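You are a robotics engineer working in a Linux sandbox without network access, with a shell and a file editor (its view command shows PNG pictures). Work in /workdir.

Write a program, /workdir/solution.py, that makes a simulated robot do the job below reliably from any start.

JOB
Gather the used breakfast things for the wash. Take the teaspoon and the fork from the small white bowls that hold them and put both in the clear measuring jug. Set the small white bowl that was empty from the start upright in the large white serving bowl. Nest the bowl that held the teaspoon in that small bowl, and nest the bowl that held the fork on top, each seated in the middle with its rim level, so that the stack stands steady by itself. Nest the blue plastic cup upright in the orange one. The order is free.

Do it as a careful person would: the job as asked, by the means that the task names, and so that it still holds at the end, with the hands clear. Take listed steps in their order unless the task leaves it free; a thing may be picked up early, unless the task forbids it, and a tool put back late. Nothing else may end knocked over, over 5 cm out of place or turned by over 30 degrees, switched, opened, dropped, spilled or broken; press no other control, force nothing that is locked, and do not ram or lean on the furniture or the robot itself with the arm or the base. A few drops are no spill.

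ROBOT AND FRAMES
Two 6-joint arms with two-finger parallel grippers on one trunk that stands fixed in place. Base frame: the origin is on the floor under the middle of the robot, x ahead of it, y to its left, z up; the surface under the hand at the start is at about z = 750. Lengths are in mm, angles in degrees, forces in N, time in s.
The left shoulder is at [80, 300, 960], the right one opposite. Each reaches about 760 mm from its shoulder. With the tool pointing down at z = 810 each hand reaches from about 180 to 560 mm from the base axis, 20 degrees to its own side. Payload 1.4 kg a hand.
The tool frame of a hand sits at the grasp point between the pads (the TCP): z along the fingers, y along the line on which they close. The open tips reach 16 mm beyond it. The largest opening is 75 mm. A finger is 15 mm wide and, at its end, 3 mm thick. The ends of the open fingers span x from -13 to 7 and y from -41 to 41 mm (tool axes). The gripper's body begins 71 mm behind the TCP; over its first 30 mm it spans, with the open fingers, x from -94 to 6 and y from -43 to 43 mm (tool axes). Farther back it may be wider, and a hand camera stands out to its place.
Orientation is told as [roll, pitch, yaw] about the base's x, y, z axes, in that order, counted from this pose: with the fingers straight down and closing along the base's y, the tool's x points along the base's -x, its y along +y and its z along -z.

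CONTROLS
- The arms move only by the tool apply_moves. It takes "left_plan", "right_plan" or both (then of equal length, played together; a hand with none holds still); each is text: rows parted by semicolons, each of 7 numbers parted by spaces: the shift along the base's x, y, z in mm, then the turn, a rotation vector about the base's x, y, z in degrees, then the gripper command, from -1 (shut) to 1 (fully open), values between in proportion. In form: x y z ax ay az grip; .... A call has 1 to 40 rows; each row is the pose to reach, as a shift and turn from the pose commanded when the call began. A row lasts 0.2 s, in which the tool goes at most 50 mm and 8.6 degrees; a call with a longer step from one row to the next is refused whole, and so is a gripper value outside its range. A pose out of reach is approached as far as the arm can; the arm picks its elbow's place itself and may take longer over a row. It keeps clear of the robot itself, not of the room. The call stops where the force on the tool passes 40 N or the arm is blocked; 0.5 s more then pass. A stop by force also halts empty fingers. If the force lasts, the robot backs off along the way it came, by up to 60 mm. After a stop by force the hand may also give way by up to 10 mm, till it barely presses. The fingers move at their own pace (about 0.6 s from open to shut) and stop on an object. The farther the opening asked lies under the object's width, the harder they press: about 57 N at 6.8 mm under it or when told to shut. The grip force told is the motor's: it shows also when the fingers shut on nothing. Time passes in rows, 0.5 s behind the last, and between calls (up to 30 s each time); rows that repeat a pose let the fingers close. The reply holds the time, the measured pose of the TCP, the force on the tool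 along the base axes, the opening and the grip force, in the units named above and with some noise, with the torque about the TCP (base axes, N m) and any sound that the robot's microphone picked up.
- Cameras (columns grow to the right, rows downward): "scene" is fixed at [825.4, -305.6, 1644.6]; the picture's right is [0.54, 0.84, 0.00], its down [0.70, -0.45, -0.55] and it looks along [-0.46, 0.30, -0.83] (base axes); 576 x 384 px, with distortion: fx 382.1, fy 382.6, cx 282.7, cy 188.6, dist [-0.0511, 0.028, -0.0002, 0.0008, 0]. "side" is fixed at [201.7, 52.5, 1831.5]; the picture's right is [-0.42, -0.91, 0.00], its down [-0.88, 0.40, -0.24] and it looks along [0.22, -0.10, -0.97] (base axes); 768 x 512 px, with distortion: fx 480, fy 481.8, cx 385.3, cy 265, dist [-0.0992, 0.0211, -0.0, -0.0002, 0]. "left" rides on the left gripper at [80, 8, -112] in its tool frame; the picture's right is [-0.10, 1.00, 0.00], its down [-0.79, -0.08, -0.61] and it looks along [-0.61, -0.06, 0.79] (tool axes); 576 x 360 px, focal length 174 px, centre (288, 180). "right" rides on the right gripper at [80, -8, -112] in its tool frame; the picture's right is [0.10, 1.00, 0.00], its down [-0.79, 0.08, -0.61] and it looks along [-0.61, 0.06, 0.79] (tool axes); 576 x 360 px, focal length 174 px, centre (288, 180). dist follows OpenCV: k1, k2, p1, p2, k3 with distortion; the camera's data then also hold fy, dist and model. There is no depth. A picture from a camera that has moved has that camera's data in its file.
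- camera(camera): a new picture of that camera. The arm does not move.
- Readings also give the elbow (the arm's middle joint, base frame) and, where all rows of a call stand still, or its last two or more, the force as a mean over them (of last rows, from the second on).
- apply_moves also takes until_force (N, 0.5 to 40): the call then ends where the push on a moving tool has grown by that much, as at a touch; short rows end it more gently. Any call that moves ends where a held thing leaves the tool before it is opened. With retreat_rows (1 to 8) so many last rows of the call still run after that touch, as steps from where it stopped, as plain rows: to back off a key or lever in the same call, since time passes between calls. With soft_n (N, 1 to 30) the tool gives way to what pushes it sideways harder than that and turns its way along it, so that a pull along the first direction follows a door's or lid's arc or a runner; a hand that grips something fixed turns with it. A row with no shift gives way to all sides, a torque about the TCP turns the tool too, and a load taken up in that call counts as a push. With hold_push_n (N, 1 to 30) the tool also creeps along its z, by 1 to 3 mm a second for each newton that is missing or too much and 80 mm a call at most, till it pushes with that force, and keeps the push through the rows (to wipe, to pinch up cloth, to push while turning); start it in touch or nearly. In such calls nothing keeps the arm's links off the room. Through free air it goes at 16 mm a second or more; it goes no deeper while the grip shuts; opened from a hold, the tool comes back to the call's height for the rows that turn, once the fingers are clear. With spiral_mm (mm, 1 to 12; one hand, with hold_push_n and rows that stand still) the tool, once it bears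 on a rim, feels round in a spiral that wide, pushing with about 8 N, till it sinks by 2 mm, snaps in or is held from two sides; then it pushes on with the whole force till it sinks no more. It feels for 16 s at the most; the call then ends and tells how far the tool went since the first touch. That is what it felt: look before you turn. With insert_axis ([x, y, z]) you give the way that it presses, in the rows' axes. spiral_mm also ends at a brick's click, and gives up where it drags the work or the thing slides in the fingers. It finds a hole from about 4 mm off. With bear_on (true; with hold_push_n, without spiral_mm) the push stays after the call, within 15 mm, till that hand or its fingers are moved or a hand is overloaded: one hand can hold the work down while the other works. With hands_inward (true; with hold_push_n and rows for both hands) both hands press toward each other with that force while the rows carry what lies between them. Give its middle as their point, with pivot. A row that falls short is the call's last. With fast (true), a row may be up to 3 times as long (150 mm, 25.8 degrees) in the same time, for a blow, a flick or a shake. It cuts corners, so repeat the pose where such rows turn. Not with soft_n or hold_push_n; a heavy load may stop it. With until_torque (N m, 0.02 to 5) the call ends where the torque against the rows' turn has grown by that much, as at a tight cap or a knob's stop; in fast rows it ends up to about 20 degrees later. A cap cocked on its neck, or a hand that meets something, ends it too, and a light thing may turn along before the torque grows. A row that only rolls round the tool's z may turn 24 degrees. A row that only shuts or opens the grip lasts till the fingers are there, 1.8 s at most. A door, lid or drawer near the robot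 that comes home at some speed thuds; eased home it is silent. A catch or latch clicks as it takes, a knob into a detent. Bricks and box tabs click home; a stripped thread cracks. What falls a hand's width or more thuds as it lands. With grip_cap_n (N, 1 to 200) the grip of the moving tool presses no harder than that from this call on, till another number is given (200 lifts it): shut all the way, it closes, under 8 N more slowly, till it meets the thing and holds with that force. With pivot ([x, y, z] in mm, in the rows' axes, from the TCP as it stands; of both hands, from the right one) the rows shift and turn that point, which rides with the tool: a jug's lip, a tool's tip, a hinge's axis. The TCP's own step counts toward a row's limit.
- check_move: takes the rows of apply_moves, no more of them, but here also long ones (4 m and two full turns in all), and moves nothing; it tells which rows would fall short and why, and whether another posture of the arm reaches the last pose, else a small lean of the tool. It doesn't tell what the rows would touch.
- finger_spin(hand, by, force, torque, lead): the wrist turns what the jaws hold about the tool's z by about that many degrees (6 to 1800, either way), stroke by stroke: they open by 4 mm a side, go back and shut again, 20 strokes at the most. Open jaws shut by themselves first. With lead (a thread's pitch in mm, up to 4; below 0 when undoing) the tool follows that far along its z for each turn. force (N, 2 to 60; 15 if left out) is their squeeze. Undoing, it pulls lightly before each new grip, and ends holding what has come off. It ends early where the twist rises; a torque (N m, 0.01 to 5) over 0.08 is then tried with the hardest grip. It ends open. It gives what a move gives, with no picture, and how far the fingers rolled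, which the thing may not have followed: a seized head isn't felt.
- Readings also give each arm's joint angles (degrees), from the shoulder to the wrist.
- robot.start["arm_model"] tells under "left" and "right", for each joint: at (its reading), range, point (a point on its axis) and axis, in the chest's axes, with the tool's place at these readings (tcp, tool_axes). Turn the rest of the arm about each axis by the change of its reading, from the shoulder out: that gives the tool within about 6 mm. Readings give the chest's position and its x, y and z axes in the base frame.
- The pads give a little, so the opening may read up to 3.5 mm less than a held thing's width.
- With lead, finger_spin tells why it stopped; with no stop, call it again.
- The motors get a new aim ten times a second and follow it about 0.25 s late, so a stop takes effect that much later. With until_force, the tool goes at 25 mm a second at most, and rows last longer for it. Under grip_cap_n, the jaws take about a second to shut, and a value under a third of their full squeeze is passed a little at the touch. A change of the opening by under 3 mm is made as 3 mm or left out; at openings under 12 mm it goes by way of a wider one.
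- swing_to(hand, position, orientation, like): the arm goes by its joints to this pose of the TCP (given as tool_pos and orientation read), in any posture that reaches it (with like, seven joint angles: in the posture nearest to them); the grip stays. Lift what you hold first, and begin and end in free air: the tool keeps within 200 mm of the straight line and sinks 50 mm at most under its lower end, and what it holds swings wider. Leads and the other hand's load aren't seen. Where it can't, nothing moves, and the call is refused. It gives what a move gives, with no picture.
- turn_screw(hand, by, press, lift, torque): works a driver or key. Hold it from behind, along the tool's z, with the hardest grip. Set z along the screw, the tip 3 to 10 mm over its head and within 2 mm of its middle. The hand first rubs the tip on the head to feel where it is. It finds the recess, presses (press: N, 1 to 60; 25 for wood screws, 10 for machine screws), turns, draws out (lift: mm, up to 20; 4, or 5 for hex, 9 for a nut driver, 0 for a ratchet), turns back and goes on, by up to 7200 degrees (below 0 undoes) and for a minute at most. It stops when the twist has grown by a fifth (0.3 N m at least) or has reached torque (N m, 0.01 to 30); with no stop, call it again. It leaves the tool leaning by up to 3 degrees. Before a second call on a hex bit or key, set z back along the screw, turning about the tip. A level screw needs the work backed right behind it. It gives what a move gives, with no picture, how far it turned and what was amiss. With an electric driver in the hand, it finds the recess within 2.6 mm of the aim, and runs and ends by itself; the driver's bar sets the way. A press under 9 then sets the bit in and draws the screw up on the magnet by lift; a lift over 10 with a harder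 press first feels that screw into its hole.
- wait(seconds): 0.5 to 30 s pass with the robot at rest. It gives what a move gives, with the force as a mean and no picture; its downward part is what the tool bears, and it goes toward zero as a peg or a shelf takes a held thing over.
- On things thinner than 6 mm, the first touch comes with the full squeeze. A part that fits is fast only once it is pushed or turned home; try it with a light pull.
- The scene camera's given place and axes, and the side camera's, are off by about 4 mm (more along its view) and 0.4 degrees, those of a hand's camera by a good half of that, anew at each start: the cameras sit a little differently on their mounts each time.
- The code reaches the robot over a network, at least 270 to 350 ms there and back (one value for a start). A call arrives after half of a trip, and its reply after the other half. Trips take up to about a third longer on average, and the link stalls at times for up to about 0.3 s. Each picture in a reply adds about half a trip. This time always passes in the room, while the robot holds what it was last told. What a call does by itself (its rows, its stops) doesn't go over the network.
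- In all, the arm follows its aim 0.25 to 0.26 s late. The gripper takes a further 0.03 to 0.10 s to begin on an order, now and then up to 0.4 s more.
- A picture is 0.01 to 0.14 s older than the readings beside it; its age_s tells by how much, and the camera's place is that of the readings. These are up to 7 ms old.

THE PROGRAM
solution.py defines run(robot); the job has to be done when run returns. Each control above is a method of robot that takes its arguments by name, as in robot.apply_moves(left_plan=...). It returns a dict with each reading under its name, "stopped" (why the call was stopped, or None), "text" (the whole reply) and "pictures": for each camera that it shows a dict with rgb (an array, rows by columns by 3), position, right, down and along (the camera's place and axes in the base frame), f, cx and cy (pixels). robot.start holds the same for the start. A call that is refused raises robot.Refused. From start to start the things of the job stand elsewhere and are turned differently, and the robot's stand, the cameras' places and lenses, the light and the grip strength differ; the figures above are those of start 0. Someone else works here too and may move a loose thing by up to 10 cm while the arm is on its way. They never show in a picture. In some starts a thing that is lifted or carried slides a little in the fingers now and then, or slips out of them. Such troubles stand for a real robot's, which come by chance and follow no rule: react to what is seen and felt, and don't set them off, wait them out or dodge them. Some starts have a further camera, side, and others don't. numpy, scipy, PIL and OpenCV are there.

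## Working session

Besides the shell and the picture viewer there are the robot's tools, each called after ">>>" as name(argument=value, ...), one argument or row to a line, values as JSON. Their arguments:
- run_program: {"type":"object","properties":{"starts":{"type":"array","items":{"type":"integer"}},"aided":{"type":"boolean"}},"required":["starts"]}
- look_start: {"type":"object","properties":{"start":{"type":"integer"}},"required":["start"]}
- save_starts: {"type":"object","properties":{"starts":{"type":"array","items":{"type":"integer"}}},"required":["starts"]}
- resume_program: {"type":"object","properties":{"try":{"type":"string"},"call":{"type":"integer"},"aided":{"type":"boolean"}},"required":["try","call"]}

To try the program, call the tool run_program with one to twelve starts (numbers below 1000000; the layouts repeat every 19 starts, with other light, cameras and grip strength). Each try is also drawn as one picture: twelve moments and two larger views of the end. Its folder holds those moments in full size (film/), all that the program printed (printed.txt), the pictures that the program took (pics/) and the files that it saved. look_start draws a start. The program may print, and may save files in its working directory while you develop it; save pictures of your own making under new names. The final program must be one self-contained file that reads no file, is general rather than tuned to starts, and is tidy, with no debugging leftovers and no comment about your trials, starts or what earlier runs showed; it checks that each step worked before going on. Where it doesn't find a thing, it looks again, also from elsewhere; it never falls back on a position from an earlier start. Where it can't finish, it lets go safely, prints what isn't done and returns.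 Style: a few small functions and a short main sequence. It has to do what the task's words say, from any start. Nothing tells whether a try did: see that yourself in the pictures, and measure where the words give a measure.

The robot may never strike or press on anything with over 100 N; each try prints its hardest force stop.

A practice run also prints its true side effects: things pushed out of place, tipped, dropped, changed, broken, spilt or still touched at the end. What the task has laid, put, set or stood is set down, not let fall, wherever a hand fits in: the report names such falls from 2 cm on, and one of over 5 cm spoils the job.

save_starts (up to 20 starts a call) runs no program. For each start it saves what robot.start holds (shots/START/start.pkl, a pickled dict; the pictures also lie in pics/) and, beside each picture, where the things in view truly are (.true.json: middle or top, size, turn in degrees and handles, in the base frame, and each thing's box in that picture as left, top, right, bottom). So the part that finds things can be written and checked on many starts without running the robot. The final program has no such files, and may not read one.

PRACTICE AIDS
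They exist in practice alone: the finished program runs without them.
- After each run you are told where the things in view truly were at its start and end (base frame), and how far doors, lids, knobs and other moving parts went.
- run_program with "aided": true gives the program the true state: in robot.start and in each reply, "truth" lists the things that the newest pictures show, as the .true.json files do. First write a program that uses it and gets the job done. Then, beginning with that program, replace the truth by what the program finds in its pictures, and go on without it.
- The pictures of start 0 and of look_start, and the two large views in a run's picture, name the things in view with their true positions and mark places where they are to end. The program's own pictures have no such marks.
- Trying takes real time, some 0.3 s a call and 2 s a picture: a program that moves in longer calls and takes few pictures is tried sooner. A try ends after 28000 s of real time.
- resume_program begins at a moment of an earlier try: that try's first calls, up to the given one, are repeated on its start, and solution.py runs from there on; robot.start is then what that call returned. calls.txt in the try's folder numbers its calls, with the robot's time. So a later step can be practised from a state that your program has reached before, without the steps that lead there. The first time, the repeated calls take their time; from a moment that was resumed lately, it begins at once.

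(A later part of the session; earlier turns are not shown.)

```bash
cd /workdir; sed -n 520,920p prog.py
```

```text
        error, (place, axes) = state[self.slot[view.name]], view.given
        if view.name in self.fixed:
            view.place, view.axes = place + error[:3], turn(error[3:]) @ axes
            return view.place, np.eye(6)
        arm = self.arms[view.name]
        (read, read_axes, *_), (true, true_axes, _, jacobian) = arm.forward(arm.q), arm.forward(arm.q, error)
        view.place, view.axes = true + true_axes @ read_axes.T @ (place - read), true_axes @ read_axes.T @ axes
        return true, np.vstack([jacobian / np.repeat([1, 200], 3), np.eye(3, 6)])

    def picture(self, name):
        """A new picture, with the robot masked out."""
        view = View(name, self.robot.camera(camera=name)["pictures"][name])
        self.adopt(self.state, view)
        for arm in self.arms.values():
            place, axes, pivots, _ = arm.forward(arm.q, arm.error)
            own = arm.name == name
            bodies = [placed(part + np.sign(part - part.mean(0)) * (2 if own else 8), place, axes) for part in arm.parts(arm.opening)[:4]]
            bodies += [np.vstack([end + box(*[(-35, 35)] * 3) for end in link]) for link in zip(pivots[1:], pivots[2:]) if not own]
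            for body in bodies:
                view.clear = view.without(view.clear, body)
            if own:
                far = min(1, np.abs(arm.q - arm.seen_at).max() / 0.7)
                spread, arm.seen_at = arm_spread(arm, np.full(6, 0.2 + 0.4 * far), 0.7 + 2 * far), arm.q
                self.cov[self.slot[name], self.slot[name]] += spread.T @ spread
        for vessel in self.standing():
            self.cov[self.slot[vessel], self.slot[vessel]] += 0.5 * np.eye(2)
        return view

    def masks(self, view):
        """For each standing vessel, the pixels where no nearer one hides it."""
        def remoteness(vessel):
            return remoteness(vessel.inside) - 0.1 if vessel.inside else length(vessel.centre - view.place)
        mask, masks = view.clear, {}
        for vessel in sorted((v for v in self.vessels if not v.lost), key=lambda v: 0 if v.hold else remoteness(v)):
            if not vessel.hold:
                masks[vessel] = mask
            mask = mask if vessel.colour == "clear" else view.without(mask, vessel.surface())
        return masks

    def refine(self, view, prior):
        """Fits the state to the picture's edges. Returns its covariance."""
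        information = np.linalg.inv(self.cov)
        for reach in (5, 3.5, 2.5, 1.5, 1.5):
            pivot, motion = self.adopt(self.state, view)
            rows, offsets = [], []
            for vessel, mask in self.masks(view).items():
                points, gain, offset = edges(view, vessel, mask, reach)
                rows.append(np.zeros((len(points), len(prior))))
                rows[-1][:, self.slot[view.name]] = -np.hstack([gain, np.cross(points - pivot, gain)]) @ motion.T
                rows[-1][:, self.slot[vessel]] = gain[:, :2]
                offsets.append(offset)
            step, total = robust_step(np.vstack(rows), np.concatenate(offsets), reach, information, prior - self.state)
            self.adopt(self.state + step, view)
        return np.linalg.inv(total)

    def align(self, view):
        """Corrects the state by a picture, if the picture matches it. view.match tells how well each vessel does."""
        prior, slot, masks = self.state, self.slot[view.name], self.masks(view)
        (pivot, motion), spread = self.adopt(prior, view), np.linalg.cholesky(self.cov[slot, slot]).T

        def score(trials, blur):
            matches = (likeness(view, v, mask, blur, -trials @ spread @ motion, pivot)[0] for v, mask in masks.items() if v.colour != "clear")
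            return sum(matches) - 0.006 * length(trials) ** 2
        guess = prior.copy()
        guess[slot] += search(score, 1.4 * RANDOM.normal(size=(900, len(spread))), 0.5 * np.eye(len(spread)), (9, 6, 4, 2.5))[0] @ spread
        self.adopt(guess, view)
        cov = self.refine(view, prior)
        view.match = {vessel: likeness(view, vessel, mask)[:, 0] for vessel, mask in self.masks(view).items()}
        matched, seen = sum(view.match.values())
        view.good = matched > 0.2 and matched > 0.4 * seen
        self.cov = cov if view.good else self.cov
        self.adopt(self.state if view.good else prior, view)
        return view

    def look(self, name):
        return self.align(self.picture(name))

    def survey(self):
        return [self.look(name) for name in self.fixed + list(self.arms)]

    def gaps(self, points, ignore=None):
        """How near each set of points comes to each thing of the job."""
        things = self.standing() + [u for u in self.cutlery if not u.lost and not u.hold and not isinstance(ignore, Utensil)]
        return np.array([thing.distance(points).min(-1) for thing in things] or [np.full(points.shape[:-2], np.inf)])


def arm_spread(arm, degrees, shift):
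    """Independent errors of an arm, as rows: joint offsets that leave the tool's place as it is, and shifts."""
    offsets = np.radians(degrees)[:, None] * np.hstack([np.eye(6), -arm.forward(arm.q)[3][:, :3]])
    return np.vstack([offsets, shift * np.eye(3, 9, 6)])


def find_vessel(world, vessel, views, tiles=TILES):
    """Searches squares of the table, 200 mm wide, for a vessel. Returns how well the best place matches, and that place."""
    others = [v for v in world.standing() if v is not vessel and not v.inside]
    shifts = np.pad(box(*[np.arange(-100, 100, 4)] * 2, [0]), ((0, 0), (0, 3)))
    stand_in, found = Vessel(vessel.name, vessel.colour, np.c_[vessel.depths, vessel.radii]), []
    for tile in tiles:
        stand_in.centre = np.r_[tile[:2], TABLE + vessel.height]
        centres = stand_in.centre + shifts[:, :3]
        free = np.min([length(centres - arm.pivots[0]) for arm in world.arms.values()], 0) < 770
        for other in others:
            free &= length(centres[:, :2] - other.centre[:2]) > vessel.radii[-1] + other.radii[0]
        if free.any():
            matched, seen = sum(likeness(view, stand_in, view.clear, blur, shifts[free]) for view in views for blur in (1, 2.5))
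            share = matched / (seen + 0.4 * len(views))
            found.append((share.max(), centres[free][share.argmax()]))
    return max(found, key=lambda f: f[0], default=(0, None))


def lying(world, utensil, trials):
    """Poses at rest on the table or on the vessels. A trial is x, y, heading, and a small extra height and pitch."""
    spine = resample(utensil.spine, utensil.spine[:, 0], np.linspace(*utensil.spine[[0, -1], 0], 60)) - utensil.middle
    middles, pitch = trials[:, :3] * [1, 1, 0], np.zeros(len(trials))
    near = [v for v in world.standing() if length(middles[:, :2] - v.centre[:2]).min() < v.radii[0] + np.ptp(spine[:, 0]) / 2]
    for _ in range(4):
        points = placed(spine, middles, about(UP, trials[:, 2]) @ about(Y, pitch))
        ground = np.max([0 * points[..., 2] + TABLE] + [vessel.ground(points) for vessel in near], 0)
        handle, head = (ground - points[..., 2]).reshape(-1, 2, 30).max(2).T
        pitch = pitch + np.degrees((handle - head) / np.ptp(spine[:, 0]))
    axes = about(UP, trials[:, 2]) @ about(Y, pitch + trials[:, 4])
    return middles + np.outer((handle + head) / 2 + 1 + trials[:, 3], UP) - axes @ utensil.middle, axes


def find_utensil(world, utensil, views, near, spread, count=1800):
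    """Searches round a place and heading for a utensil. Returns how well the best pose matches, and that pose."""
    def score(trials, blur):
        poses = lying(world, utensil, trials)
        matched, seen = sum(utensil_likeness(view, utensil, *poses, blur) for view in views)
        return matched / (seen + 0.15 * len(views)) - 0.001 * length(trials[:, 3:]) ** 2
    trials = np.r_[near, 0, 0] + RANDOM.uniform(-1, 1, (count, 5)) * np.r_[spread, 0, 0]
    best, share = search(score, trials, np.diag([4, 4, 3, 2, 2]), (3, 2.5, 2, 1.5, 1, 0.7, 0.7))
    return share, *(part[0] for part in lying(world, utensil, best[None]))


# Moving

def travel(world, arm, place, axes):
    """Goes to a pose by the way that keeps the hand and its load clear of the things."""
    start, start_axes = arm.pose()
    points = arm.skin(arm.opening)
    if arm.load:
        points = np.vstack([points, (arm.load.surface(12) - start) @ start_axes])
    share = np.linspace(0, 1, 25)[1:, None]
    seeds = arm.q + share * (arm.solve(place, axes, arm.error, arm.zero)[0] - arm.q)
    detours = box([0, -50, -100, -160], [0], [0, 40, 80, 130])
    paths = start + share * (place - start) + np.minimum(1, 4 * np.minimum(share, 1 - share)) * detours[:, None]
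    postures, miss = arm.solve(paths, arm.forward(seeds, arm.error)[1], arm.error, seeds)
    swept = placed(points, *arm.forward(postures[:, 1:-2], arm.error)[:2])
    gap = np.minimum(world.gaps(swept).min(0), swept[..., 2].min(-1) - TABLE - 70)
    wanted = 15 + 30 * np.minimum(1, 5 * np.minimum(share, 1 - share))[1:-2, 0]
    cost = np.maximum(wanted - gap, 0).max(1) + miss.max(1) + length(detours) / 25
    trace("travel", detours[cost.argmin()], gap[cost.argmin()].min(), miss[cost.argmin()].max())
    arm.follow(postures[cost.argmin()])


def park(world, arm):
    """Takes the hand up and aside, from where its camera overlooks the table."""
    side = np.sign(arm.pivots[0, 1])
    place = np.array([280, 350 * side, 1060])
    if length(arm.pose()[0] - place) > 40:
        travel(world, arm, place, about(UP, -25 * side) @ about(Y, -28) @ TOOL_DOWN)


def employ(world, arm):
    for other in world.arms.values():
        if other is not arm:
            park(world, other)


def look_closely(world, point, swing=0):
    """A picture of that place from the nearer hand."""
    arm = min((arm for arm in world.arms.values() if not arm.load), key=lambda arm: length(point - arm.pivots[0]))
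    toward = (point - arm.pivots[0]) * [1, 1, 0]
    axes = about(UP, np.degrees(np.arctan2(toward[1], toward[0])) + swing) @ about(Y, -np.clip(length(toward) / 5 - 78, 10, 60)) @ TOOL_DOWN
    employ(world, arm)
    travel(world, arm, np.r_[point[:2], TABLE + 70] - axes @ [32, 0, 112], axes)
    return world.look(arm.name)


# Finding

def settle(world, vessel, views, tiles):
    """Puts a vessel where the pictures show it best. Tells whether they show it well enough."""
    share, centre = find_vessel(world, vessel, views, tiles)
    trace("settle", vessel.name, share, centre, vessel.centre)
    if share < LEAST_SHARE[vessel.colour]:
        return False
    if vessel.lost or length(centre - vessel.centre) > 8:
        vessel.axes = np.eye(3)
        world.put(vessel, centre, 6)
    return True


def review(world):
    """Looks over the whole table and finds every vessel that stands on it."""
    for arm in world.arms.values():
        park(world, arm)
    if not world.standing():
        views = [world.picture(name) for name in world.fixed]
        for vessel in [world.serving, *world.bowls]:
            world.put(vessel, find_vessel(world, vessel, views)[1], 8)
    views = world.survey()
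    for vessel in world.vessels:
        if not vessel.hold and not vessel.inside:
            if vessel.lost or not settle(world, vessel, views, [vessel.centre]):
                vessel.lost = not settle(world, vessel, views, TILES)
    return views


def sort_bowls(world):
    """Finds the cutlery, and orders the bowls: the empty one, the teaspoon's, the fork's."""
    found = {}
    for bowl in sorted(world.bowls, key=lambda bowl: -bowl.centre[1]):
        views = [look_closely(world, bowl.centre, swing) for swing in (-15, 15)]
        for utensil in world.cutlery:
            found[utensil, bowl] = find_utensil(world, utensil, views, [*bowl.centre[:2], 0], [15, 15, 180])
            trace("cutlery", utensil.name, bowl.name, *found[utensil, bowl][:2])
    world.bowls = max(permutations(world.bowls), key=lambda order: sum(found[pair][0] for pair in zip(world.cutlery, order[1:])))
    for utensil, bowl in zip(world.cutlery, world.bowls[1:]):
        share, utensil.centre, utensil.axes = found[utensil, bowl]
        utensil.inside, utensil.lost = bowl, share < LEAST_SHARE["steel"]
    for bowl, seat in zip(world.bowls, (-24, 25, 25)):
        bowl.seat = seat


def track_utensil(world, utensil, views, spread):
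    heading = np.degrees(np.arctan2(utensil.axes[1, 0], utensil.axes[0, 0]))
    middle = utensil.centre + utensil.axes @ utensil.middle
    share, centre, axes = find_utensil(world, utensil, views, [*middle[:2], heading], spread, 600 if spread[2] < 30 else 12000)
    trace("track", utensil.name, share, centre, centre - utensil.centre, np.degrees(axes[2, 0]))
    utensil.lost = share < LEAST_SHARE["steel"]
    if not utensil.lost:
        utensil.centre, utensil.axes = centre, axes


def check_place(world, vessel, views):
    matched, seen = sum(view.match[vessel] for view in views)
    trace("check", vessel.name, matched, seen)
    if seen > 0.25 and matched < 0.25 * seen:
        raise Trouble(f"the {vessel.name} is not where it was")


def check_hold(arm, view):
    """Measures how a vessel lies in the fingers."""
    if isinstance(arm.load, Vessel):
        share = fit_widely([view], arm.load, arm.pose()[0], np.diag([2.5, 2.5, 2.5, 0.06, 0.06, 0.06]))
        trace("hold", share, arm.load.centre, np.degrees(arm.load.axes[:2, 2]))
        if share > 0.35:
            arm.load.note_hold(arm)
        arm.load.follow(arm)


# Taking and putting

def tool_pose(hold, centre, axes):
    return centre + apply(axes, hold[0]), axes @ hold[1]


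def way_out(axes):
    """The steepest way up between the pads."""
    return unit(UP - axes[..., 2, 1, None] * axes[..., 1])


def rate(world, arm, thing, places, axes, ways, opening):
    """How easily and how freely the hand gets to these poses along these ways."""
    slack = np.minimum(arm.slack(places, axes), arm.slack(places + ways, axes))
    score, near = np.minimum(slack, 16) + 2 * np.minimum(slack - 3, 0) - 300, slack > -12
    points = placed(arm.skin(opening), places[near], axes[near])
    points = np.concatenate([points + rise * unit(ways[near])[:, None] for rise in (0, 35)], 1)
    floor = TABLE + 80 * ramp(length(points[..., :2] - places[near][:, None, :2]), 50, 130)
    gaps = np.vstack([world.gaps(points, thing), (points[..., 2] - floor).min(1)[None] / 3 + 6])
    score[near] += 300 - (np.maximum(16 - gaps, 0) + 3 * np.maximum(4 - gaps, 0)).sum(0)
    return score


def rate_seats(world, arm, thing, target, holds):
    offsets, seat_axes, ways, awkward = thing.seats(target, arm)
    places, axes = tool_pose(holds, target.centre + offsets, seat_axes)
    return rate(world, arm, thing, places, axes, ways + 0 * places, thing.open_to_leave) - awkward


def choose_grip(world, thing, target):
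    """The arm, the hold and the side that do best both for taking a thing and for leaving it in the target."""
    (places, axes, awkward), (sides, side_awkward), options = thing.grips(), thing.sides(), []
    holds = places[:, None], axes[:, None]
    take = tool_pose(holds, thing.centre, thing.axes @ sides)
    for arm in world.arms.values():
        takes = rate(world, arm, thing, *take, 80 * way_out(take[1]), thing.open_to_take) - side_awkward
        leaves = rate_seats(world, arm, thing, target, holds)
        total = takes.max(1) + leaves.max(1) - awkward
        best = total.argmax()
        trace("grip", arm.name, total[best], best, takes[best].argmax(), takes[best].max(), leaves[best].max())
        options.append((total[best], arm, (places[best], axes[best]), sides[takes[best].argmax()]))
    score, *choice = max(options, key=lambda option: option[0])
    if score < -200:
        raise Trouble(f"the {thing.name} is out of reach")
    return choice


def take(world, thing, target):
    arm, hold, side = choose_grip(world, thing, target)
    employ(world, arm)
    planned, axes = tool_pose(hold, thing.centre, thing.axes @ side)
    arm.grip, views = thing.open_to_take, []
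    travel(world, arm, planned + 80 * way_out(axes), axes)
    for gap in (45, 18, 0):
        views.append(world.look(arm.name))
        if isinstance(thing, Utensil):
            track_utensil(world, thing, views[-1:], [8, 8, 8])
        else:
            check_place(world, thing, views[-1:])
        place, axes = tool_pose(hold, thing.centre, thing.axes @ side)
        if thing.lost or length(place - planned) > 25:
            raise Trouble(f"the {thing.name} is not where it was")
        arm.line(place + gap * way_out(axes), axes)
    world.look(arm.name)
    trace("at", arm.pose()[0] - tool_pose(hold, thing.centre, thing.axes @ side)[0])
    arm.jaws(0)
    thing.hold, thing.inside, arm.load = hold, None, thing
    arm.line(arm.pose()[0] + 45 * UP)
    check_hold(arm, world.look(arm.name))
    arm.line(arm.pose()[0] + 40 * UP)


def put(world, arm, target):
    thing = arm.load
    offsets, seat_axes, ways, _ = thing.seats(target, arm)
    twist = length(turn_between(thing.axes, seat_axes))
    scores = rate_seats(world, arm, thing, target, thing.hold) - 2 * twist
    best = scores.argmax()
    trace("seat", best, scores[best])
    if scores[best] < -150:
        raise Trouble(f"the {target.name} is out of reach")
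    way, rise = ways[best] / ways[best, 2], ways[best, 2]

    def goal(gap):
        return tool_pose(thing.hold, target.centre + offsets[best] + gap * way, seat_axes[best])
    employ(world, arm)
    travel(world, arm, *goal(rise))
    check_place(world, target.base(), [world.look(name) for name in world.fixed + list(world.arms) if name != arm.name])
    for gap in (rise - 14, 0.5 * rise, 14, -9):
        check_hold(arm, world.look(arm.name))
        trace("off", arm.pose()[0] - goal(gap)[0])
        arm.line(*goal(gap), pace=0.35)
    check_hold(arm, world.look(arm.name))
    trace("down", arm.pose()[0] - goal(0)[0])
    thing.hold, thing.inside, arm.load = None, target, None
    thing.centre, thing.axes = target.centre + offsets[best], seat_axes[best]
    if isinstance(thing, Vessel):
        world.put(thing, thing.centre, 4)
    arm.jaws(thing.open_to_leave)
    place, axes = arm.pose()
    arm.line(place + 35 * way_out(axes))
    arm.line(arm.pose()[0] + 55 * UP)
    if isinstance(thing, Vessel):
        view = world.look(arm.name)
        share = fit_widely([view], thing, thing.centre, np.diag([4, 4, 3, 0.04, 0.04, 0.04]))
        trace("end", share, thing.centre - target.centre, np.degrees(thing.axes[:2, 2]))
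        world.put(thing, thing.centre, 2)


def back_off(world):
    for arm in world.arms.values():
        place, axes = arm.pose()
        if place[2] < 950:
            arm.line(place + 60 * way_out(axes))


def carry_out(world, thing, target):
    for _ in range(5):
        try:
            review(world)
            if thing.lost and isinstance(thing, Utensil):
                middle = thing.centre + thing.axes @ thing.middle
                track_utensil(world, thing, [look_closely(world, middle, swing) for swing in (-15, 15)], [100, 100, 180])
            if thing.lost or target.lost:
                continue
            if not thing.hold:
                take(world, thing, target)
            put(world, next(arm for arm in world.arms.values() if arm.load), target)
            return True
        except Trouble as trouble:
            trace("TROUBLE", trouble)
            back_off(world)


def run(robot):
    world = World(robot)
    review(world)
    sort_bowls(world)
    steps = [(utensil, world.jug) for utensil in world.cutlery]
    steps += [*zip(world.bowls, [world.serving, *world.bowls]), (world.blue, world.orange)]
    for thing, target in steps:
        trace("STEP", thing.name)
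        if not carry_out(world, thing, target):
            print("Not done:", thing.name)
            break
    review(world)
```

```bash
cd /workdir; cat wrap.py replay.py last.sh mont.py; ls runs | tail -20; ls runs/017_start1
```

```text
# dev wrapper: logging around prog.py
import pickle, traceback, sys, time, copy
import numpy as np
import prog as P
np.set_printoptions(precision=1,suppress=True,linewidth=250,legacy='1.25')
OUT=open('dbg.txt','w',buffering=1); ITEMS=[]; MOVES=[]; G=dict(calls=0,truth=[],last={},all={})
def fmt(a): return (f'{a:.2f}' if abs(a)<2 else f'{a:.1f}') if isinstance(a,float) else '['+' '.join(fmt(x) for x in a)+']' if isinstance(a,(list,tuple)) else str(a)
def say(*a): print(G['calls'],*[fmt(x) for x in a],file=OUT)
P.trace=say
NAMES=('teaspoon','fork','cereal bowl','serving bowl','plastic cup','measuring jug')
class Spy:
    def __init__(s,robot,side): 
        s.r=robot; s.start=dict(robot.start); s.Refused=robot.Refused
        s.start['pictures']={k:v for k,v in robot.start['pictures'].items() if side or k!='side'}
        s.start.pop('truth',None)
    def __getattr__(s,n):
        def f(**k):
            r=getattr(s.r,n)(**k); G['calls']+=1
            if n=='apply_moves': MOVES.append((G['calls'],k,{a:b for a,b in r.items() if a not in('pictures','truth')}))
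            if r.get('stopped'): say('STOP',r['stopped'][:150])
            for line in r['text'].split('\n'):
                if 'sound' in line or 'heard' in line or 'short' in line: say('TEXT',line[:200])
            if n=='camera':
                G['pic']=r['pictures'][k['camera']]; G['truth']=[t for t in r.get('truth') or [] if 'centre' in t and t['name'] in NAMES]
                ch=[t for t in G['truth'] if (t['name'],tuple(t['centre']),t['tilt']) not in G['last']]
                for t in ch: G['last'][(t['name'],tuple(t['centre']),t['tilt'])]=1
                if ch: say('      T',*[f"{t['name'][:5]}{[int(x) for x in t['centre']]} y{t['yaw']:.0f} t{t['tilt']} z{int(t['foot_top_z'][0])}".replace(', ',',') for t in ch])
            return r
        return f
def snap(w):
    return dict(state=w.state.copy(),cov=w.cov.astype(np.float32),arms={a.name:(a.q,a.error.copy(),a.opening,a.load and a.load.name) for a in w.arms.values()},
        things={t.name:(t.centre.copy(),t.axes.copy(),t.hold,t.inside and t.inside.name,getattr(t,'seat',None)) for t in w.vessels+w.cutlery if t.centre is not None})
def close():
    if ITEMS and 'view' in ITEMS[-1]:
        it=ITEMS[-1]; v=it.pop('view'); it['pose']=(v.place,v.axes); it['clear']=np.packbits(v.clear>0.5); it['after']=snap(G['world'])
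def run(robot,main=None,side=None):
    import os
    if side is None: side=int(os.getcwd().split('start')[-1])%3==0
    spy=Spy(robot,side); init=P.World.__init__; pic=P.World.picture; look=P.World.look
    def init2(w,r): init(w,r); G['world']=w
    def pic2(w,name):
        close()
        v=pic(w,name)
        ITEMS.append(dict(cam=name,pic=G['pic'],truth=G['truth'],call=G['calls'],view=v,before=snap(w)))
        return v
    def look2(w,name,*a,**k):
        arm=w.arms.get(name); p0=arm and arm.pose()[0]; v=look(w,name,*a,**k)
        m=' '.join(f"{t.name[:3]}{t.name[-1] if t in w.bowls else ''} {x[0]/x[1]:.2f}/{x[1]:.2f}" for t,x in v.match.items() if x[1]>0.08)
        say('   look',name[:2],'' if v.good else 'BAD',*([arm.pose()[0],'d',arm.pose()[0]-p0,'o',arm.opening] if arm else []),m)
        return v
    follow=P.Arm.play
    def play2(a,*x,**k):
        close()
        return follow(a,*x,**k)
    P.World.__init__=init2; P.World.picture=pic2; P.World.look=look2; P.Arm.play=play2
    t0=time.process_time()
    try: (main or P.run)(spy)
    except Exception: say(traceback.format_exc()); print('EXCEPTION',traceback.format_exc()[-300:])
    import resource; say('cpu',time.process_time()-t0,'MB',resource.getrusage(0).ru_maxrss//1000)
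    close()
    pickle.dump(dict(start=robot.start,items=ITEMS,moves=MOVES),open('log.pkl','wb'))
# offline helpers on logged runs
import pickle,cv2,numpy as np,prog as P
from mont import mont
def load(run): return pickle.load(open(f'/workdir/runs/{run}/log.pkl','rb'))
class Fake:
    def __init__(s,L,side=False):
        s.start=dict(L['start']); s.start['pictures']={k:v for k,v in s.start['pictures'].items() if side or k!='side'}; s.pics={}
    def camera(s,camera): return {'pictures':s.pics}
def parked(run,side=False):
    L=load(run); r=Fake(L,side); w=P.World(r)
    for it in L['items'][:4]:
        r.pics.setdefault(it['cam'],it['pic'])
    for n,a in w.arms.items(): a.q=L['items'][0]['before']['arms'][n][0]
    return w,L
def restore(w,S):
    w.state,w.cov=S['state'].copy(),S['cov'].astype(float)
    T={t.name:t for t in w.vessels+w.cutlery}
    for n,(c,ax,hold,inside,seat) in S['things'].items():
        t=T[n]; t.centre,t.axes,t.hold,t.inside=c.copy(),ax.copy(),hold,T.get(inside)
        if seat is not None: t.seat=seat
    for n,(q,e,o,l) in S['arms'].items():
        a=w.arms[n]; a.q,a.error,a.opening,a.load=q,e,o,T.get(l); a.seen_at=q
def view_of(it):
    v=P.View(it['cam'],it['pic']); v.place,v.axes=it['pose']; v.clear=np.unpackbits(it['clear'])[:v.clear.size].reshape(v.clear.shape).astype(np.float32); return v
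def draw(w,v,rgb,k=2,mask=False):
    im=np.ascontiguousarray(rgb[...,::-1]).copy()
    if mask: im[v.clear<.5]//=2
    im=cv2.resize(im,None,fx=k,fy=k,interpolation=cv2.INTER_CUBIC)
    for t in w.vessels+w.cutlery:
        if t.centre is None: continue
        pts=t.surface() if t in w.cutlery else np.vstack([t.surface(24)[:24],P.outline(v,t,24)[0]])
        for p in (v.project(pts)+.5)*k-.5:
            if abs(p).max()<4000: cv2.circle(im,tuple(np.int32(p.round())),1 if t in w.vessels else 2,(255,0,255) if t in w.vessels else (0,0,255) if t.name=='fork' else (0,255,0),-1)
    return im
if __name__=='__main__':
    # replay.py RUN out cols call call ...
    import sys
    L=load(sys.argv[1]); calls=[int(c) for c in sys.argv[4:]]; ims=[]; lab=[]
    for it in L['items']:
        if it['call'] in calls:
            w=P.World(Fake(L,len(it['after']['state'])>38)); restore(w,it['after']); ims.append(draw(w,view_of(it),it['pic']['rgb'])); lab.append(it['call'])
    cols=int(sys.argv[3]); W=min(1152,1728//cols); mont(ims,cols,sys.argv[2],lab,(W,W*360//576))
ls -d /workdir/runs/* | tail -${1:-1} | head -1
import sys,cv2,numpy as np
def mont(ims,cols,out,labels=None,size=None):
    ims=[cv2.imread(i) if isinstance(i,str) else i for i in ims]
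    h,w=ims[0].shape[:2]
    if size: w,h=size
    ims=[cv2.resize(i,(w,h),interpolation=cv2.INTER_AREA if i.shape[1]>w else cv2.INTER_CUBIC).copy() for i in ims]
    for k,i in enumerate(ims): cv2.putText(i,str(labels[k] if labels else k),(4,18),0,0.6,(0,255,255),2)
    while len(ims)%cols: ims.append(np.zeros_like(ims[0]))
    cv2.imwrite(out,np.vstack([np.hstack(ims[r:r+cols]) for r in range(0,len(ims),cols)]))
if __name__=='__main__':
    import os
    fs=sys.argv[3:]; mont(fs,int(sys.argv[2]),sys.argv[1],[os.path.basename(f)[:-4] for f in fs])
015_start14
015_start15
015_start16
015_start17
015_start18
015_start19
015_start21
015_start9
016_start0
016_start1
016_start13
016_start15
016_start2
016_start21
016_start4
016_start9
017_start0
017_start1
017_start2
017_start4
calls.txt
dbg.txt
film
film.png
log.pkl
pics
printed.txt
solution.py
```

```bash
cd /workdir; cut -c1-190 runs/017_start1/dbg.txt | sed -n 1,400p | awk '$1>=74 || $1!~/^[0-9]/' | head -220
```

```text
74    look ri  [ 497.2 -129.9  866. ] d [-0.8  1.8  0.3] o 25.7 sma2 1.00/0.76 jug 0.58/0.95 ora 0.69/0.55 sma1 0.54/0.10 ser 0.92/0.32
74 track fork 0.58 [ 506.3 -126.3  813. ] [-0.4  4.2 -1.8] 0.98
76    look ri  [ 504.3 -125.9  835. ] d [ 0.6 -1.8 -0.7] o 25.7 sma2 1.00/0.68 jug 0.59/0.77 ora 0.80/0.43 sma1 0.33/0.10 ser 0.87/0.32
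76 track fork 0.56 [ 505.8 -130.2  815.9] [-0.5 -3.9  2.9] -0.49
78       T fork[500,-179,828] y-90 t1 z815
78    look ri  [ 505.1 -125.5  823.6] d [-0.8  1.5  0.3] o 25.7 sma2 1.00/0.62 jug 0.68/0.73 ora 0.85/0.34 ser 0.84/0.32
78 at [0.2 3.7 2.9]
81       T fork[498,-181,867] y-91 t2 z853
81    look ri  [ 502.2 -127.4  862.9] d [-0.2  0.  -0.8] o 9.4 sma2 1.00/0.73 jug 0.57/0.90 ora 0.80/0.49 ser 0.92/0.31
82 seat 38 9.2
82 travel [ 0.  0. 40.] 38.1 0.00
84       T fork[675,-87,1059] y-170 t82 z960
84    look sc  ser 0.95/0.73 jug 0.39/1.00 sma0 0.96/0.85 sma1 0.84/1.00 ora 0.91/1.00 blu 0.80/0.93 sma2 0.81/0.85
85       T fork[677,-86,1106] y170 t88 z1008
85    look le  [ 280.9  347.9 1064.1] d [0.  0.2 0.1] o 75.0 sma0 0.95/1.00 sma1 0.95/0.89 ser 0.62/0.86 sma2 0.73/1.00 jug 0.50/0.41
85 check jug 0.59228003 1.4148438
86       T fork[679,-85,1116] y144 t89 z1018
86    look ri BAD [ 698.3  -77.7 1037.7] d [0. 0. 0.] o 9.4 ser 0.00/0.38
86 off [  5.1   4.3 -16.4]
87 STOP stopped in row 32 (right hand): the arm was blocked (hand on something outside); the commanded pose is now the measured one
87 TROUBLE stopped in row 32 (right hand): the arm was blocked (hand on something outside); the commanded pose is now the measured one
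88 travel [  0.   0. 130.] 25.3 17.9
89 TEXT right hand out of reach, approached as far as the arm can: row 1 (row 1: joint 3 at its end (1 is at the shoulder); short by 10.0 mm and 1.0 degrees)
90       T teasp[622,-96,816] y-153 t73 z747 measu[623,-105,822] y11 t0 z750 fork[616,-108,935] y-164 t57 z847
90    look sc  ser 0.95/0.73 jug 0.25/1.00 sma0 0.96/0.85 sma1 0.89/1.00 ora 0.94/1.00 blu 0.80/0.93 sma2 0.69/0.65
91    look le  [ 281.1  348.1 1064.2] d [0.1 0.1 0. ] o 75.0 sma0 0.95/1.00 sma1 0.92/0.89 ser 0.60/0.86 sma2 0.74/1.00 jug 0.22/0.42
92       T measu[623,-105,823] y11 t0 z750
92    look ri  [652.9 -96.2 975. ] d [-8.5 -4.2 -4.6] o 9.4 jug 0.17/0.62 ora 0.73/0.43 blu 0.66/0.28 ser 0.78/0.98
92 settle serving bowl 0.6005163 [703.6 251.2 849. ] [703.6 251.2 849. ]
92 settle small bowl 0 0.6730179 [485.3 240.4 817. ] [485.3 240.4 817. ]
92 settle small bowl 1 0.654822 [484.9  33.2 817. ] [484.9  33.2 817. ]
92 settle small bowl 2 0.5004869 [ 505.5 -177.5  817. ] [ 505.5 -177.5  817. ]
92 settle blue cup 0.40353456 [ 743.  -330.2  850. ] [ 743.  -330.2  850. ]
92 settle orange cup 0.49230257 [ 713.3 -230.   850. ] [ 713.3 -230.   850. ]
92 settle jug 0.34979996 [ 616.1 -105.7  895. ] [672.1 -89.7 895. ]
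92 seat 38 11.8
92 travel [ 0.  0. 40.] 6.4 0.20
94       T fork[614,-108,1046] y-165 t69 z950
94    look sc  ser 0.95/0.73 jug 0.48/1.00 sma0 0.96/0.85 sma1 0.85/1.00 ora 0.94/1.00 blu 0.79/0.93 sma2 0.79/1.00
95       T fork[615,-108,1047] y-165 t69 z951
95    look le  [ 281.7  348.3 1064.2] d [ 0.1  0.  -0.1] o 75.0 sma0 0.95/1.00 sma1 0.92/0.89 ser 0.62/0.86 jug 0.33/0.17 sma2 0.78/1.00
95 check jug 0.5371169 1.1703125
96    look ri  [ 640.2  -97.5 1088.6] d [ 0.9 -0.7  0.2] o 9.4 ser 0.98/0.60
96 off [ 8.2  0.9 34.5]
97 STOP stopped in row 32 (right hand): the arm was blocked (hand on something outside); the commanded pose is now the measured one
97 TROUBLE stopped in row 32 (right hand): the arm was blocked (hand on something outside); the commanded pose is now the measured one
98 travel [  0.   0. 130.] 29.4 30.7
99 TEXT right hand out of reach, approached as far as the arm can: row 6 (row 6: joint 3 at its end (1 is at the shoulder); short by 16.0 mm and 1.0 degrees)
100       T teasp[579,-104,805] y-149 t49 z747 measu[593,-106,822] y14 t0 z750 fork[520,-163,1040] y-161 t52 z956 cerea[469,-201,784] y-84 t0 z750
100    look sc  ser 0.95/0.73 jug 0.24/1.00 sma0 0.96/0.85 sma1 0.84/1.00 ora 0.94/1.00 blu 0.79/0.92 sma2 0.38/1.00
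101       T fork[521,-163,1041] y-161 t52 z957
101    look le  [ 281.7  348.4 1064. ] d [ 0.   0.  -0.2] o 75.0 sma0 0.95/1.00 sma1 0.84/0.89 ser 0.60/0.85 jug 0.11/0.17 sma2 0.39/1.00
102    look ri  [ 561.6 -147.  1081.5] d [3.  3.5 1.4] o 9.4 jug 0.31/0.68 sma1 1.00/0.40 ora 0.68/1.00 blu 0.66/0.80 sma0 0.88/0.64 ser 0.95/1.00
102 settle serving bowl 0.6510025 [704.5 251.5 849. ] [704.5 251.5 849. ]
102 settle small bowl 0 0.70356834 [485.3 240.6 817. ] [485.3 240.6 817. ]
102 settle small bowl 1 0.67658174 [485.9  32.1 817. ] [485.9  32.1 817. ]
102 settle small bowl 2 0.5544884 [ 474.5 -197.5  817. ] [ 506.5 -177.5  817. ]
102 settle blue cup 0.4456707 [ 743.1 -330.5  850. ] [ 743.1 -330.5  850. ]
102 settle orange cup 0.4820067 [ 714.8 -230.   850. ] [ 714.8 -230.   850. ]
102 settle jug 0.35156134 [ 582.9 -109.5  895. ] [ 610.9 -105.5  895. ]
102 seat 38 11.5
102 travel [ 0.  0. 40.] 50.2 0.34
104       T fork[574,-123,1057] y-164 t65 z963
104    look sc  ser 0.95/0.73 sma0 0.96/0.85 jug 0.43/1.00 sma1 0.80/1.00 ora 0.94/1.00 blu 0.80/0.92 sma2 0.72/1.00
105    look le  [ 281.5  348.5 1064.1] d [-0. -0. -0.] o 75.0 sma0 0.95/1.00 sma1 0.83/0.89 ser 0.62/0.86 jug 0.42/0.27 sma2 0.86/1.00
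105 check jug 0.5449659 1.2731689
106    look ri  [ 603.8 -111.  1100.2] d [-0.1 -1.8 -0.3] o 9.4 ser 0.89/1.00
106 off [ 1.2 -9.6 46.1]
107 STOP stopped in row 32 (right hand): the arm was blocked; the commanded pose is now the measured one
107 TROUBLE stopped in row 32 (right hand): the arm was blocked; the commanded pose is now the measured one
108 travel [  0.   0. 130.] 35.7 48.7
109 TEXT right hand out of reach, approached as far as the arm can: row 17 (row 17: joint 4 at its end (1 is at the shoulder); short by 18.0 mm and 1.0 degrees)
110       T teasp[578,-105,805] y-149 t49 z747 measu[592,-107,822] y14 t0 z750 fork[340,-298,1136] y-163 t90 z1109
110    look sc  ser 0.95/0.73 sma0 0.96/0.85 jug 0.54/1.00 sma1 0.89/1.00 ora 0.94/1.00 blu 0.79/0.94 sma2 0.66/1.00
111       T fork[348,-298,1159] y-163 t88 z1143
111    look le  [ 281.5  348.5 1064.2] d [ 0.1 -0.1 -0.1] o 75.0 sma0 0.96/1.00 sma1 0.93/0.89 ser 0.59/0.85 jug 0.38/0.28 sma2 0.82/1.00
112       T fork[351,-298,1172] y-163 t87 z1157
112    look ri  [ 399.5 -273.4 1175.7] d [3.2 1.9 2.3] o 2.1 sma2 0.53/0.60 jug 0.65/0.84 ora 0.68/1.00 sma1 1.00/1.00 blu 0.89/1.00 sma0 1.00/1.00 ser 0.98/1.00
112 settle serving bowl 0.65305555 [704.3 251.4 849. ] [704.3 251.4 849. ]
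112 settle small bowl 0 0.75551337 [485.6 240.6 817. ] [485.6 240.6 817. ]
112 settle small bowl 1 0.7594643 [485.5  32.4 817. ] [485.5  32.4 817. ]
112 settle small bowl 2 0.53831553 [ 476.  -198.2  817. ] [ 476.  -198.2  817. ]
112 settle blue cup 0.52714413 [ 743.1 -330.6  850. ] [ 743.1 -330.6  850. ]
112 settle orange cup 0.49463898 [ 714.7 -229.5  850. ] [ 714.7 -229.5  850. ]
112 settle jug 0.38175476 [ 581.5 -104.9  895. ] [ 581.5 -108.9  895. ]
112 seat 38 11.4
112 travel [0. 0. 0.] 45.0 0.00
114       T fork[559,-120,1025] y-168 t94 z962
114    look sc  ser 0.95/0.73 sma0 0.96/0.85 jug 0.43/1.00 sma1 0.81/1.00 ora 0.93/1.00 blu 0.79/0.94 sma2 0.71/1.00
115    look le  [ 281.6  348.5 1064.2] d [ 0.1 -0.1  0. ] o 75.0 sma0 0.95/1.00 sma1 0.84/0.89 ser 0.62/0.85 jug 0.39/0.28 sma2 0.82/1.00
115 check jug 0.54094934 1.275
116       T fork[559,-119,1025] y-168 t94 z962
116    look ri  [ 601.1 -101.9 1050.8] d [-1.4 -1.9 -0.5] o 2.1 ser 0.85/0.65
116 off [-1.  -0.5 -3.3]
118       T fork[561,-119,1024] y-168 t93 z959
118    look ri  [ 602.  -102.3 1052.5] d [-0.3 -0.3 -0.7] o 2.1 ser 0.87/0.60
118 off [ 6.5  1.6 66.8]
120       T fork[556,-120,959] y-168 t94 z892
120    look ri  [ 598.5 -104.8  989.3] d [ 2.9 -1.   1.8] o 2.1 jug 0.33/0.25 ora 0.35/0.17 ser 0.74/0.97
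120 off [ 9.5  1.6 72.2]
122       T teasp[583,-106,805] y-147 t49 z747 measu[597,-107,823] y16 t0 z750 fork[557,-114,931] y-168 t95 z869
122    look ri  [600.9 -99.2 957.9] d [-0.4  0.   3.5] o 2.2 jug 0.11/0.35 ora 0.52/0.25 ser 0.67/0.81
122 off [14.3  7.6 63.7]
124       T teasp[586,-105,805] y-148 t49 z747 measu[600,-106,822] y15 t0 z750 fork[562,-112,930] y-168 t96 z870
124    look ri BAD [ 606.9 -100.   951.1] d [0. 0. 0.] o 2.2 jug 0.20/0.43 ora 0.01/0.25 ser 0.51/0.65
124 down [19.5  6.5 48. ]
127 STEP small bowl 0
127 travel [0. 0. 0.] 29.7 0.00
129       T teasp[586,-104,805] y-147 t49 z747 fork[572,-110,888] y-168 t177 z876
129    look sc  ser 0.95/0.73 sma0 0.97/0.85 jug 0.44/1.00 sma1 0.88/1.00 ora 0.95/1.00 blu 0.79/0.91 sma2 0.72/1.00
130    look le  [ 281.9  348.6 1064.2] d [ 0.2  0.  -0.1] o 75.0 sma0 0.96/1.00 sma1 0.93/0.89 ser 0.60/0.85 jug 0.35/0.27 sma2 0.86/1.00
131    look ri  [ 282.5 -348.4 1061.2] d [-2.5  4.2 -5.1] o 20.2 sma2 1.00/1.00 jug 0.88/0.53 sma1 0.90/1.00 ora 0.63/0.59 blu 1.00/1.00 sma0 0.91/1.00 ser 0.73/0.77
131 settle serving bowl 0.58050185 [704.1 251.2 849. ] [704.1 251.2 849. ]
131 settle small bowl 0 0.73494583 [485.8 240.7 817. ] [485.8 240.7 817. ]
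131 settle small bowl 1 0.7243576 [485.6  32.6 817. ] [485.6  32.6 817. ]
131 settle small bowl 2 0.69405246 [ 476.6 -197.8  817. ] [ 476.6 -197.8  817. ]
131 settle blue cup 0.5460104 [ 743.8 -329.9  850. ] [ 743.8 -329.9  850. ]
131 settle orange cup 0.48625714 [ 715.  -229.6  850. ] [ 715.  -229.6  850. ]
131 settle jug 0.3440579 [ 590.3 -101.2  895. ] [ 582.3 -109.2  895. ]
131 grip left 5.0 2 7 8.5 3.2
131 grip right -642.4 11 25 -75.0 -543.2
131 travel [0. 0. 0.] 59.0 0.00
133    look le  [515.8 333.2 883.9] d [ 0.4  0.3 -0.9] o 36.0 sma0 0.83/1.00 ser 0.15/0.41 sma1 0.72/0.92 jug 0.41/0.79 sma2 0.81/0.73 ora 0.32/1.00 blu 0.27/0.60
133 check small bowl 0 0.83183575 1.0
135    look le  [515.8 324.5 857.5] d [0.5 0.3 0.4] o 36.0 sma0 0.75/0.93 ser 0.11/0.24 sma1 0.71/0.82 jug 0.36/0.77 sma2 0.82/0.68 ora 0.32/1.00 blu 0.15/0.60
135 check small bowl 0 0.6900757 0.925
137    look le  [511.6 318.6 830.4] d [0.6 0.3 0. ] o 36.0 sma0 0.62/0.90 ser 0.00/0.10 sma1 0.79/0.75 jug 0.35/0.77 sma2 0.85/0.65 ora 0.29/1.00 blu 0.14/0.60
137 check small bowl 0 0.5614794 0.9
139    look le  [509.9 311.5 813.6] d [ 0.3  0.1 -0. ] o 36.0 sma0 0.60/0.89 sma1 0.79/0.73 jug 0.37/0.75 sma2 0.79/0.62 ora 0.28/1.00 blu 0.12/0.59
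139 at [ 0.4 -0.6 -0.8]
142       T cerea[479,246,818] y-90 t1 z781
142    look le  [508.4 315.2 849.1] d [-0.5  0.3 -1.2] o 4.3 ser 0.33/0.31 sma1 0.93/0.58 jug 0.34/0.70 sma2 0.82/0.70 ora 0.31/1.00 blu 0.26/0.60
142 hold 0.93 [484.4 245.8 850.7] [ 0.7 -1.1]
143 seat 16 -2.7
143 travel [-50.   0.  80.] 31.9 0.00
145       T cerea[677,253,884] y0 t6 z840
145    look sc  ser 1.00/0.55 jug 0.51/1.00 sma1 0.88/1.00 ora 0.97/1.00 blu 0.78/0.91 sma2 0.73/1.00
146    look ri  [ 283.  -348.6 1060.6] d [ 0.2 -0.1 -0.3] o 20.2 sma2 0.99/1.00 jug 0.86/0.54 sma1 0.92/1.00 ora 0.61/0.58 blu 0.98/1.00 ser 0.60/0.59
146 check serving bowl 0.90394914 1.1375488
147    look le  [616.2 274.6 922.4] d [-9.   0.   0.7] o 4.3 ser 0.90/0.32
147 hold 0.75 [687.  251.8 917.5] [ 4.7 -3.4]
147 off [-18.3  -0.1  -2.3]
149       T cerea[698,247,891] y-1 t2 z854
149    look le  [635.  273.2 927.3] d [ 0.6 -1.3 -1. ] o 4.3 ser 0.92/0.33
149 hold 0.44 [703.6 250.5 930.7] [-1.7 -0. ]
149 off [-1.2 -1.2 45.7]
151       T cerea[692,248,833] y-2 t4 z793
151    look le  [630.5 274.6 869.1] d [ 0.7 -0.1 -0.4] o 4.3 ser 0.88/0.62
151 hold 0.71 [697.3 249.  871. ] [ 0.  -0.5]
151 off [-6.5 -0.3 32.2]
153       T cerea[703,251,815] y0 t3 z775
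153    look le  [640.1 276.1 848.6] d [0.1 0.2 0.2] o 4.3 ser 0.84/0.57
153 hold 1.01 [709.3 252.5 848.6] [2.4 1.9]
153 off [ 4.6  0.7 34.7]
155       T cerea[706,252,793] y0 t2 z757
155    look le  [640.5 274.7 822.4] d [ 0.4  1.3 -0.1] o 4.3 ser 0.88/0.52
155 hold 1.14 [709.3 251.  826.1] [-1.5  0.4]
155 down [ 4.8 -0.3 -0.8]
159       T cerea[707,252,792] y1 t0 z758
159    look le  [642.6 276.6 929.2] d [-1.7 -0.6  1.6] o 15.3 sma0 0.39/0.85 ser 0.83/0.60
159 end 1.06 [  7.3   1.4 -24.5] [0.1 0.6]
159 STEP small bowl 1
159 travel [0. 0. 0.] 72.5 0.00
161    look sc  sma0 0.71/0.88 ser 1.00/0.73 jug 0.48/1.00 sma1 0.88/1.00 ora 0.93/1.00 blu 0.78/0.91 sma2 0.72/1.00
162    look le  [ 278.3  347.2 1050.4] d [ 2.1 -2.7 -2. ] o 15.3 sma1 0.81/1.00 sma0 0.47/0.67 ser 0.55/0.82 jug 0.42/0.75 sma2 0.87/1.00 ora 0.00/1.00 blu 0.73/0.69
163    look ri  [ 282.5 -349.5 1060.5] d [0.  0.1 0.1] o 20.2 sma2 1.00/1.00 jug 0.86/0.52 sma1 0.92/1.00 ora 0.58/0.57 blu 1.00/1.00 sma0 0.47/1.00 ser 0.86/0.76
163 settle serving bowl 0.6107063 [702.1 251.2 849. ] [702.1 251.2 849. ]
163 settle small bowl 1 0.7007747 [483.7  31.6 817. ] [483.7  31.6 817. ]
163 settle small bowl 2 0.695481 [ 475.6 -198.5  817. ] [ 475.6 -198.5  817. ]
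163 settle blue cup 0.52213985 [ 743.6 -329.1  850. ] [ 743.6 -329.1  850. ]
163 settle orange cup 0.32384095 [ 714.1 -229.1  850. ] [ 714.1 -229.1  850. ]
163 settle jug 0.3504386 [ 586.6 -106.8  895. ] [ 590.6 -102.8  895. ]
163 grip left -2.8 5 18 2.7 4.5
163 grip right -640.1 9 25 -44.4 -578.2
163 travel [0. 0. 0.] 65.5 0.00
165    look le  [377.6  30.3 884.5] d [-4.3  1.4 -1. ] o 36.3 sma1 0.93/0.70 jug 0.25/0.75 sma2 0.59/0.83 ora 0.00/1.00 blu 0.67/0.70
165 check small bowl 1 0.6530867 0.7
167    look le  [395.5  34.6 856.2] d [-0.9 -1.6  0.5] o 36.3 sma1 0.85/0.82 jug 0.25/0.70 sma2 0.66/0.77 ora 0.00/1.00 blu 0.56/0.66
167 check small bowl 1 0.6958128 0.821875
169    look le  [404.7  34.1 830. ] d [ 0.2 -0.3  0.3] o 36.3 sma1 0.68/0.93 jug 0.41/0.65 sma2 0.70/0.62 ora 0.00/1.00 blu 0.54/0.65
169 check small bowl 1 0.6264969 0.925
171    look le  [408.4  34.3 813.2] d [-0.2  0.1 -0.3] o 36.3 sma1 0.62/0.90 jug 0.32/0.62 sma2 0.65/0.52 ora 0.00/0.80 blu 0.48/0.66
171 at [-0.8  0.3 -0.1]
174       T cerea[458,44,808] y-90 t5 z766
174    look le BAD [395.4  43.8 845.3] d [0. 0. 0.] o 3.0 jug 0.16/0.62 sma2 0.95/0.32 ora 0.00/0.84 blu 0.59/0.66
174 hold 0.88 [467.5  44.4 842. ] [ 4.3 -1.1]
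175 seat 21 2.2
175 travel [-50.   0. 130.] 31.5 0.00
177       T cerea[706,237,895] y-61 t2 z858
177    look sc  sma0 0.78/0.47 ser 1.00/0.61 jug 0.49/1.00 ora 0.96/1.00 blu 0.75/0.95 sma2 0.72/1.00
178    look ri  [ 282.3 -349.3 1060.2] d [-0.3  0.2 -0.3] o 20.2 sma2 1.00/1.00 jug 0.83/0.53 ora 0.62/0.58 blu 1.00/1.00 sma0 0.58/0.94 ser 0.69/0.60
178 check serving bowl 1.020788 1.2089355
179    look le  [647.1 202.9 928.5] d [-0.4 -3.5 -1.4] o 3.0 sma0 0.83/0.28 ser 0.99/0.28 jug 0.60/1.00 sma2 0.67/1.00 ora 0.58/0.61
179 hold 0.73 [709.9 238.1 928.2] [ 1.9 -0. ]
179 off [ -0.6 -14.3   3.3]
181       T cerea[703,252,880] y-61 t2 z843
181    look le  [644.2 217.8 913.4] d [ 0.6  0.2 -0.9] o 3.0 sma0 0.73/0.30 ser 0.95/0.30 jug 0.61/0.77 sma2 0.67/1.00 ora 0.64/0.50
181 hold 0.80 [706.8 252.8 913.1] [ 1.6 -0. ]
181 off [-3.5  0.6 19.6]
183       T cerea[708,253,867] y-61 t0 z832
183    look le  [648.7 217.  897.1] d [ 0.7  1.3 -0.4] o 3.0 sma0 0.68/0.32 ser 0.98/0.29 jug 0.60/0.70 sma2 0.68/1.00 ora 0.64/0.47
183 hold 0.76 [710.9 252.4 899.1] [-0.2  0.1]
183 off [ 1.2  0.1 35.4]
185       T cerea[705,253,833] y-61 t0 z798
185    look le  [645.6 219.  863.5] d [0.6 0.  1. ] o 3.0 sma0 0.69/0.36 ser 1.00/0.32 jug 0.66/0.55 sma2 0.61/0.93 ora 0.52/0.28
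185 hold 0.89 [705.8 254.5 867.8] [-0.3 -1.3]
185 off [-3.5  1.7 26.3]
187       T cerea[708,251,792] y1 t0 z758 cerea[712,248,818] y-62 t2 z781
187    look le  [650.7 216.  848.1] d [-0.5 -0.8  0.7] o 3.0 sma0 0.58/0.31 ser 0.74/0.53 jug 0.56/0.52 sma2 0.63/0.88 ora 0.51/0.25
187 hold 0.93 [712.6 251.1 852.5] [-0.4  0.8]
187 down [ 2.3 -0.9  3.1]
191       T cerea[712,250,817] y-62 t0 z783
191    look le  [659.2 210.7 959.5] d [-0.4  1.   0.5] o 15.0 sma1 0.80/0.62 sma0 0.56/0.13 ser 0.82/0.55 jug 0.54/1.00 sma2 0.69/1.00 ora 0.53/0.80 blu 0.79/0.10
191 end 0.96 [ 2.8 -0.8 25.3] [0.6 0.3]
191 STEP small bowl 2
191 travel [0. 0. 0.] 100.3 0.00
193    look sc  sma1 0.79/1.00 sma0 0.95/0.32 ser 1.00/0.73 jug 0.50/1.00 ora 0.93/1.00 blu 0.76/0.93 sma2 0.71/1.00
194    look le  [ 281.4  347.3 1055.7] d [1.8 0.  1.3] o 15.0 sma1 0.28/0.65 sma0 0.65/0.50 ser 0.55/0.85 jug 0.56/1.00 sma2 0.86/1.00 ora 0.00/1.00 blu 0.75/0.68
195    look ri  [ 281.9 -349.2 1059.9] d [-0.   0.1 -0.1] o 20.2 sma2 0.99/1.00 jug 0.86/0.52 ora 0.59/0.58 blu 1.00/1.00 sma1 0.41/0.85 sma0 0.82/0.56 ser 0.77/0.75
195 settle serving bowl 0.58879596 [701.4 251.  849. ] [701.4 251.  849. ]
```

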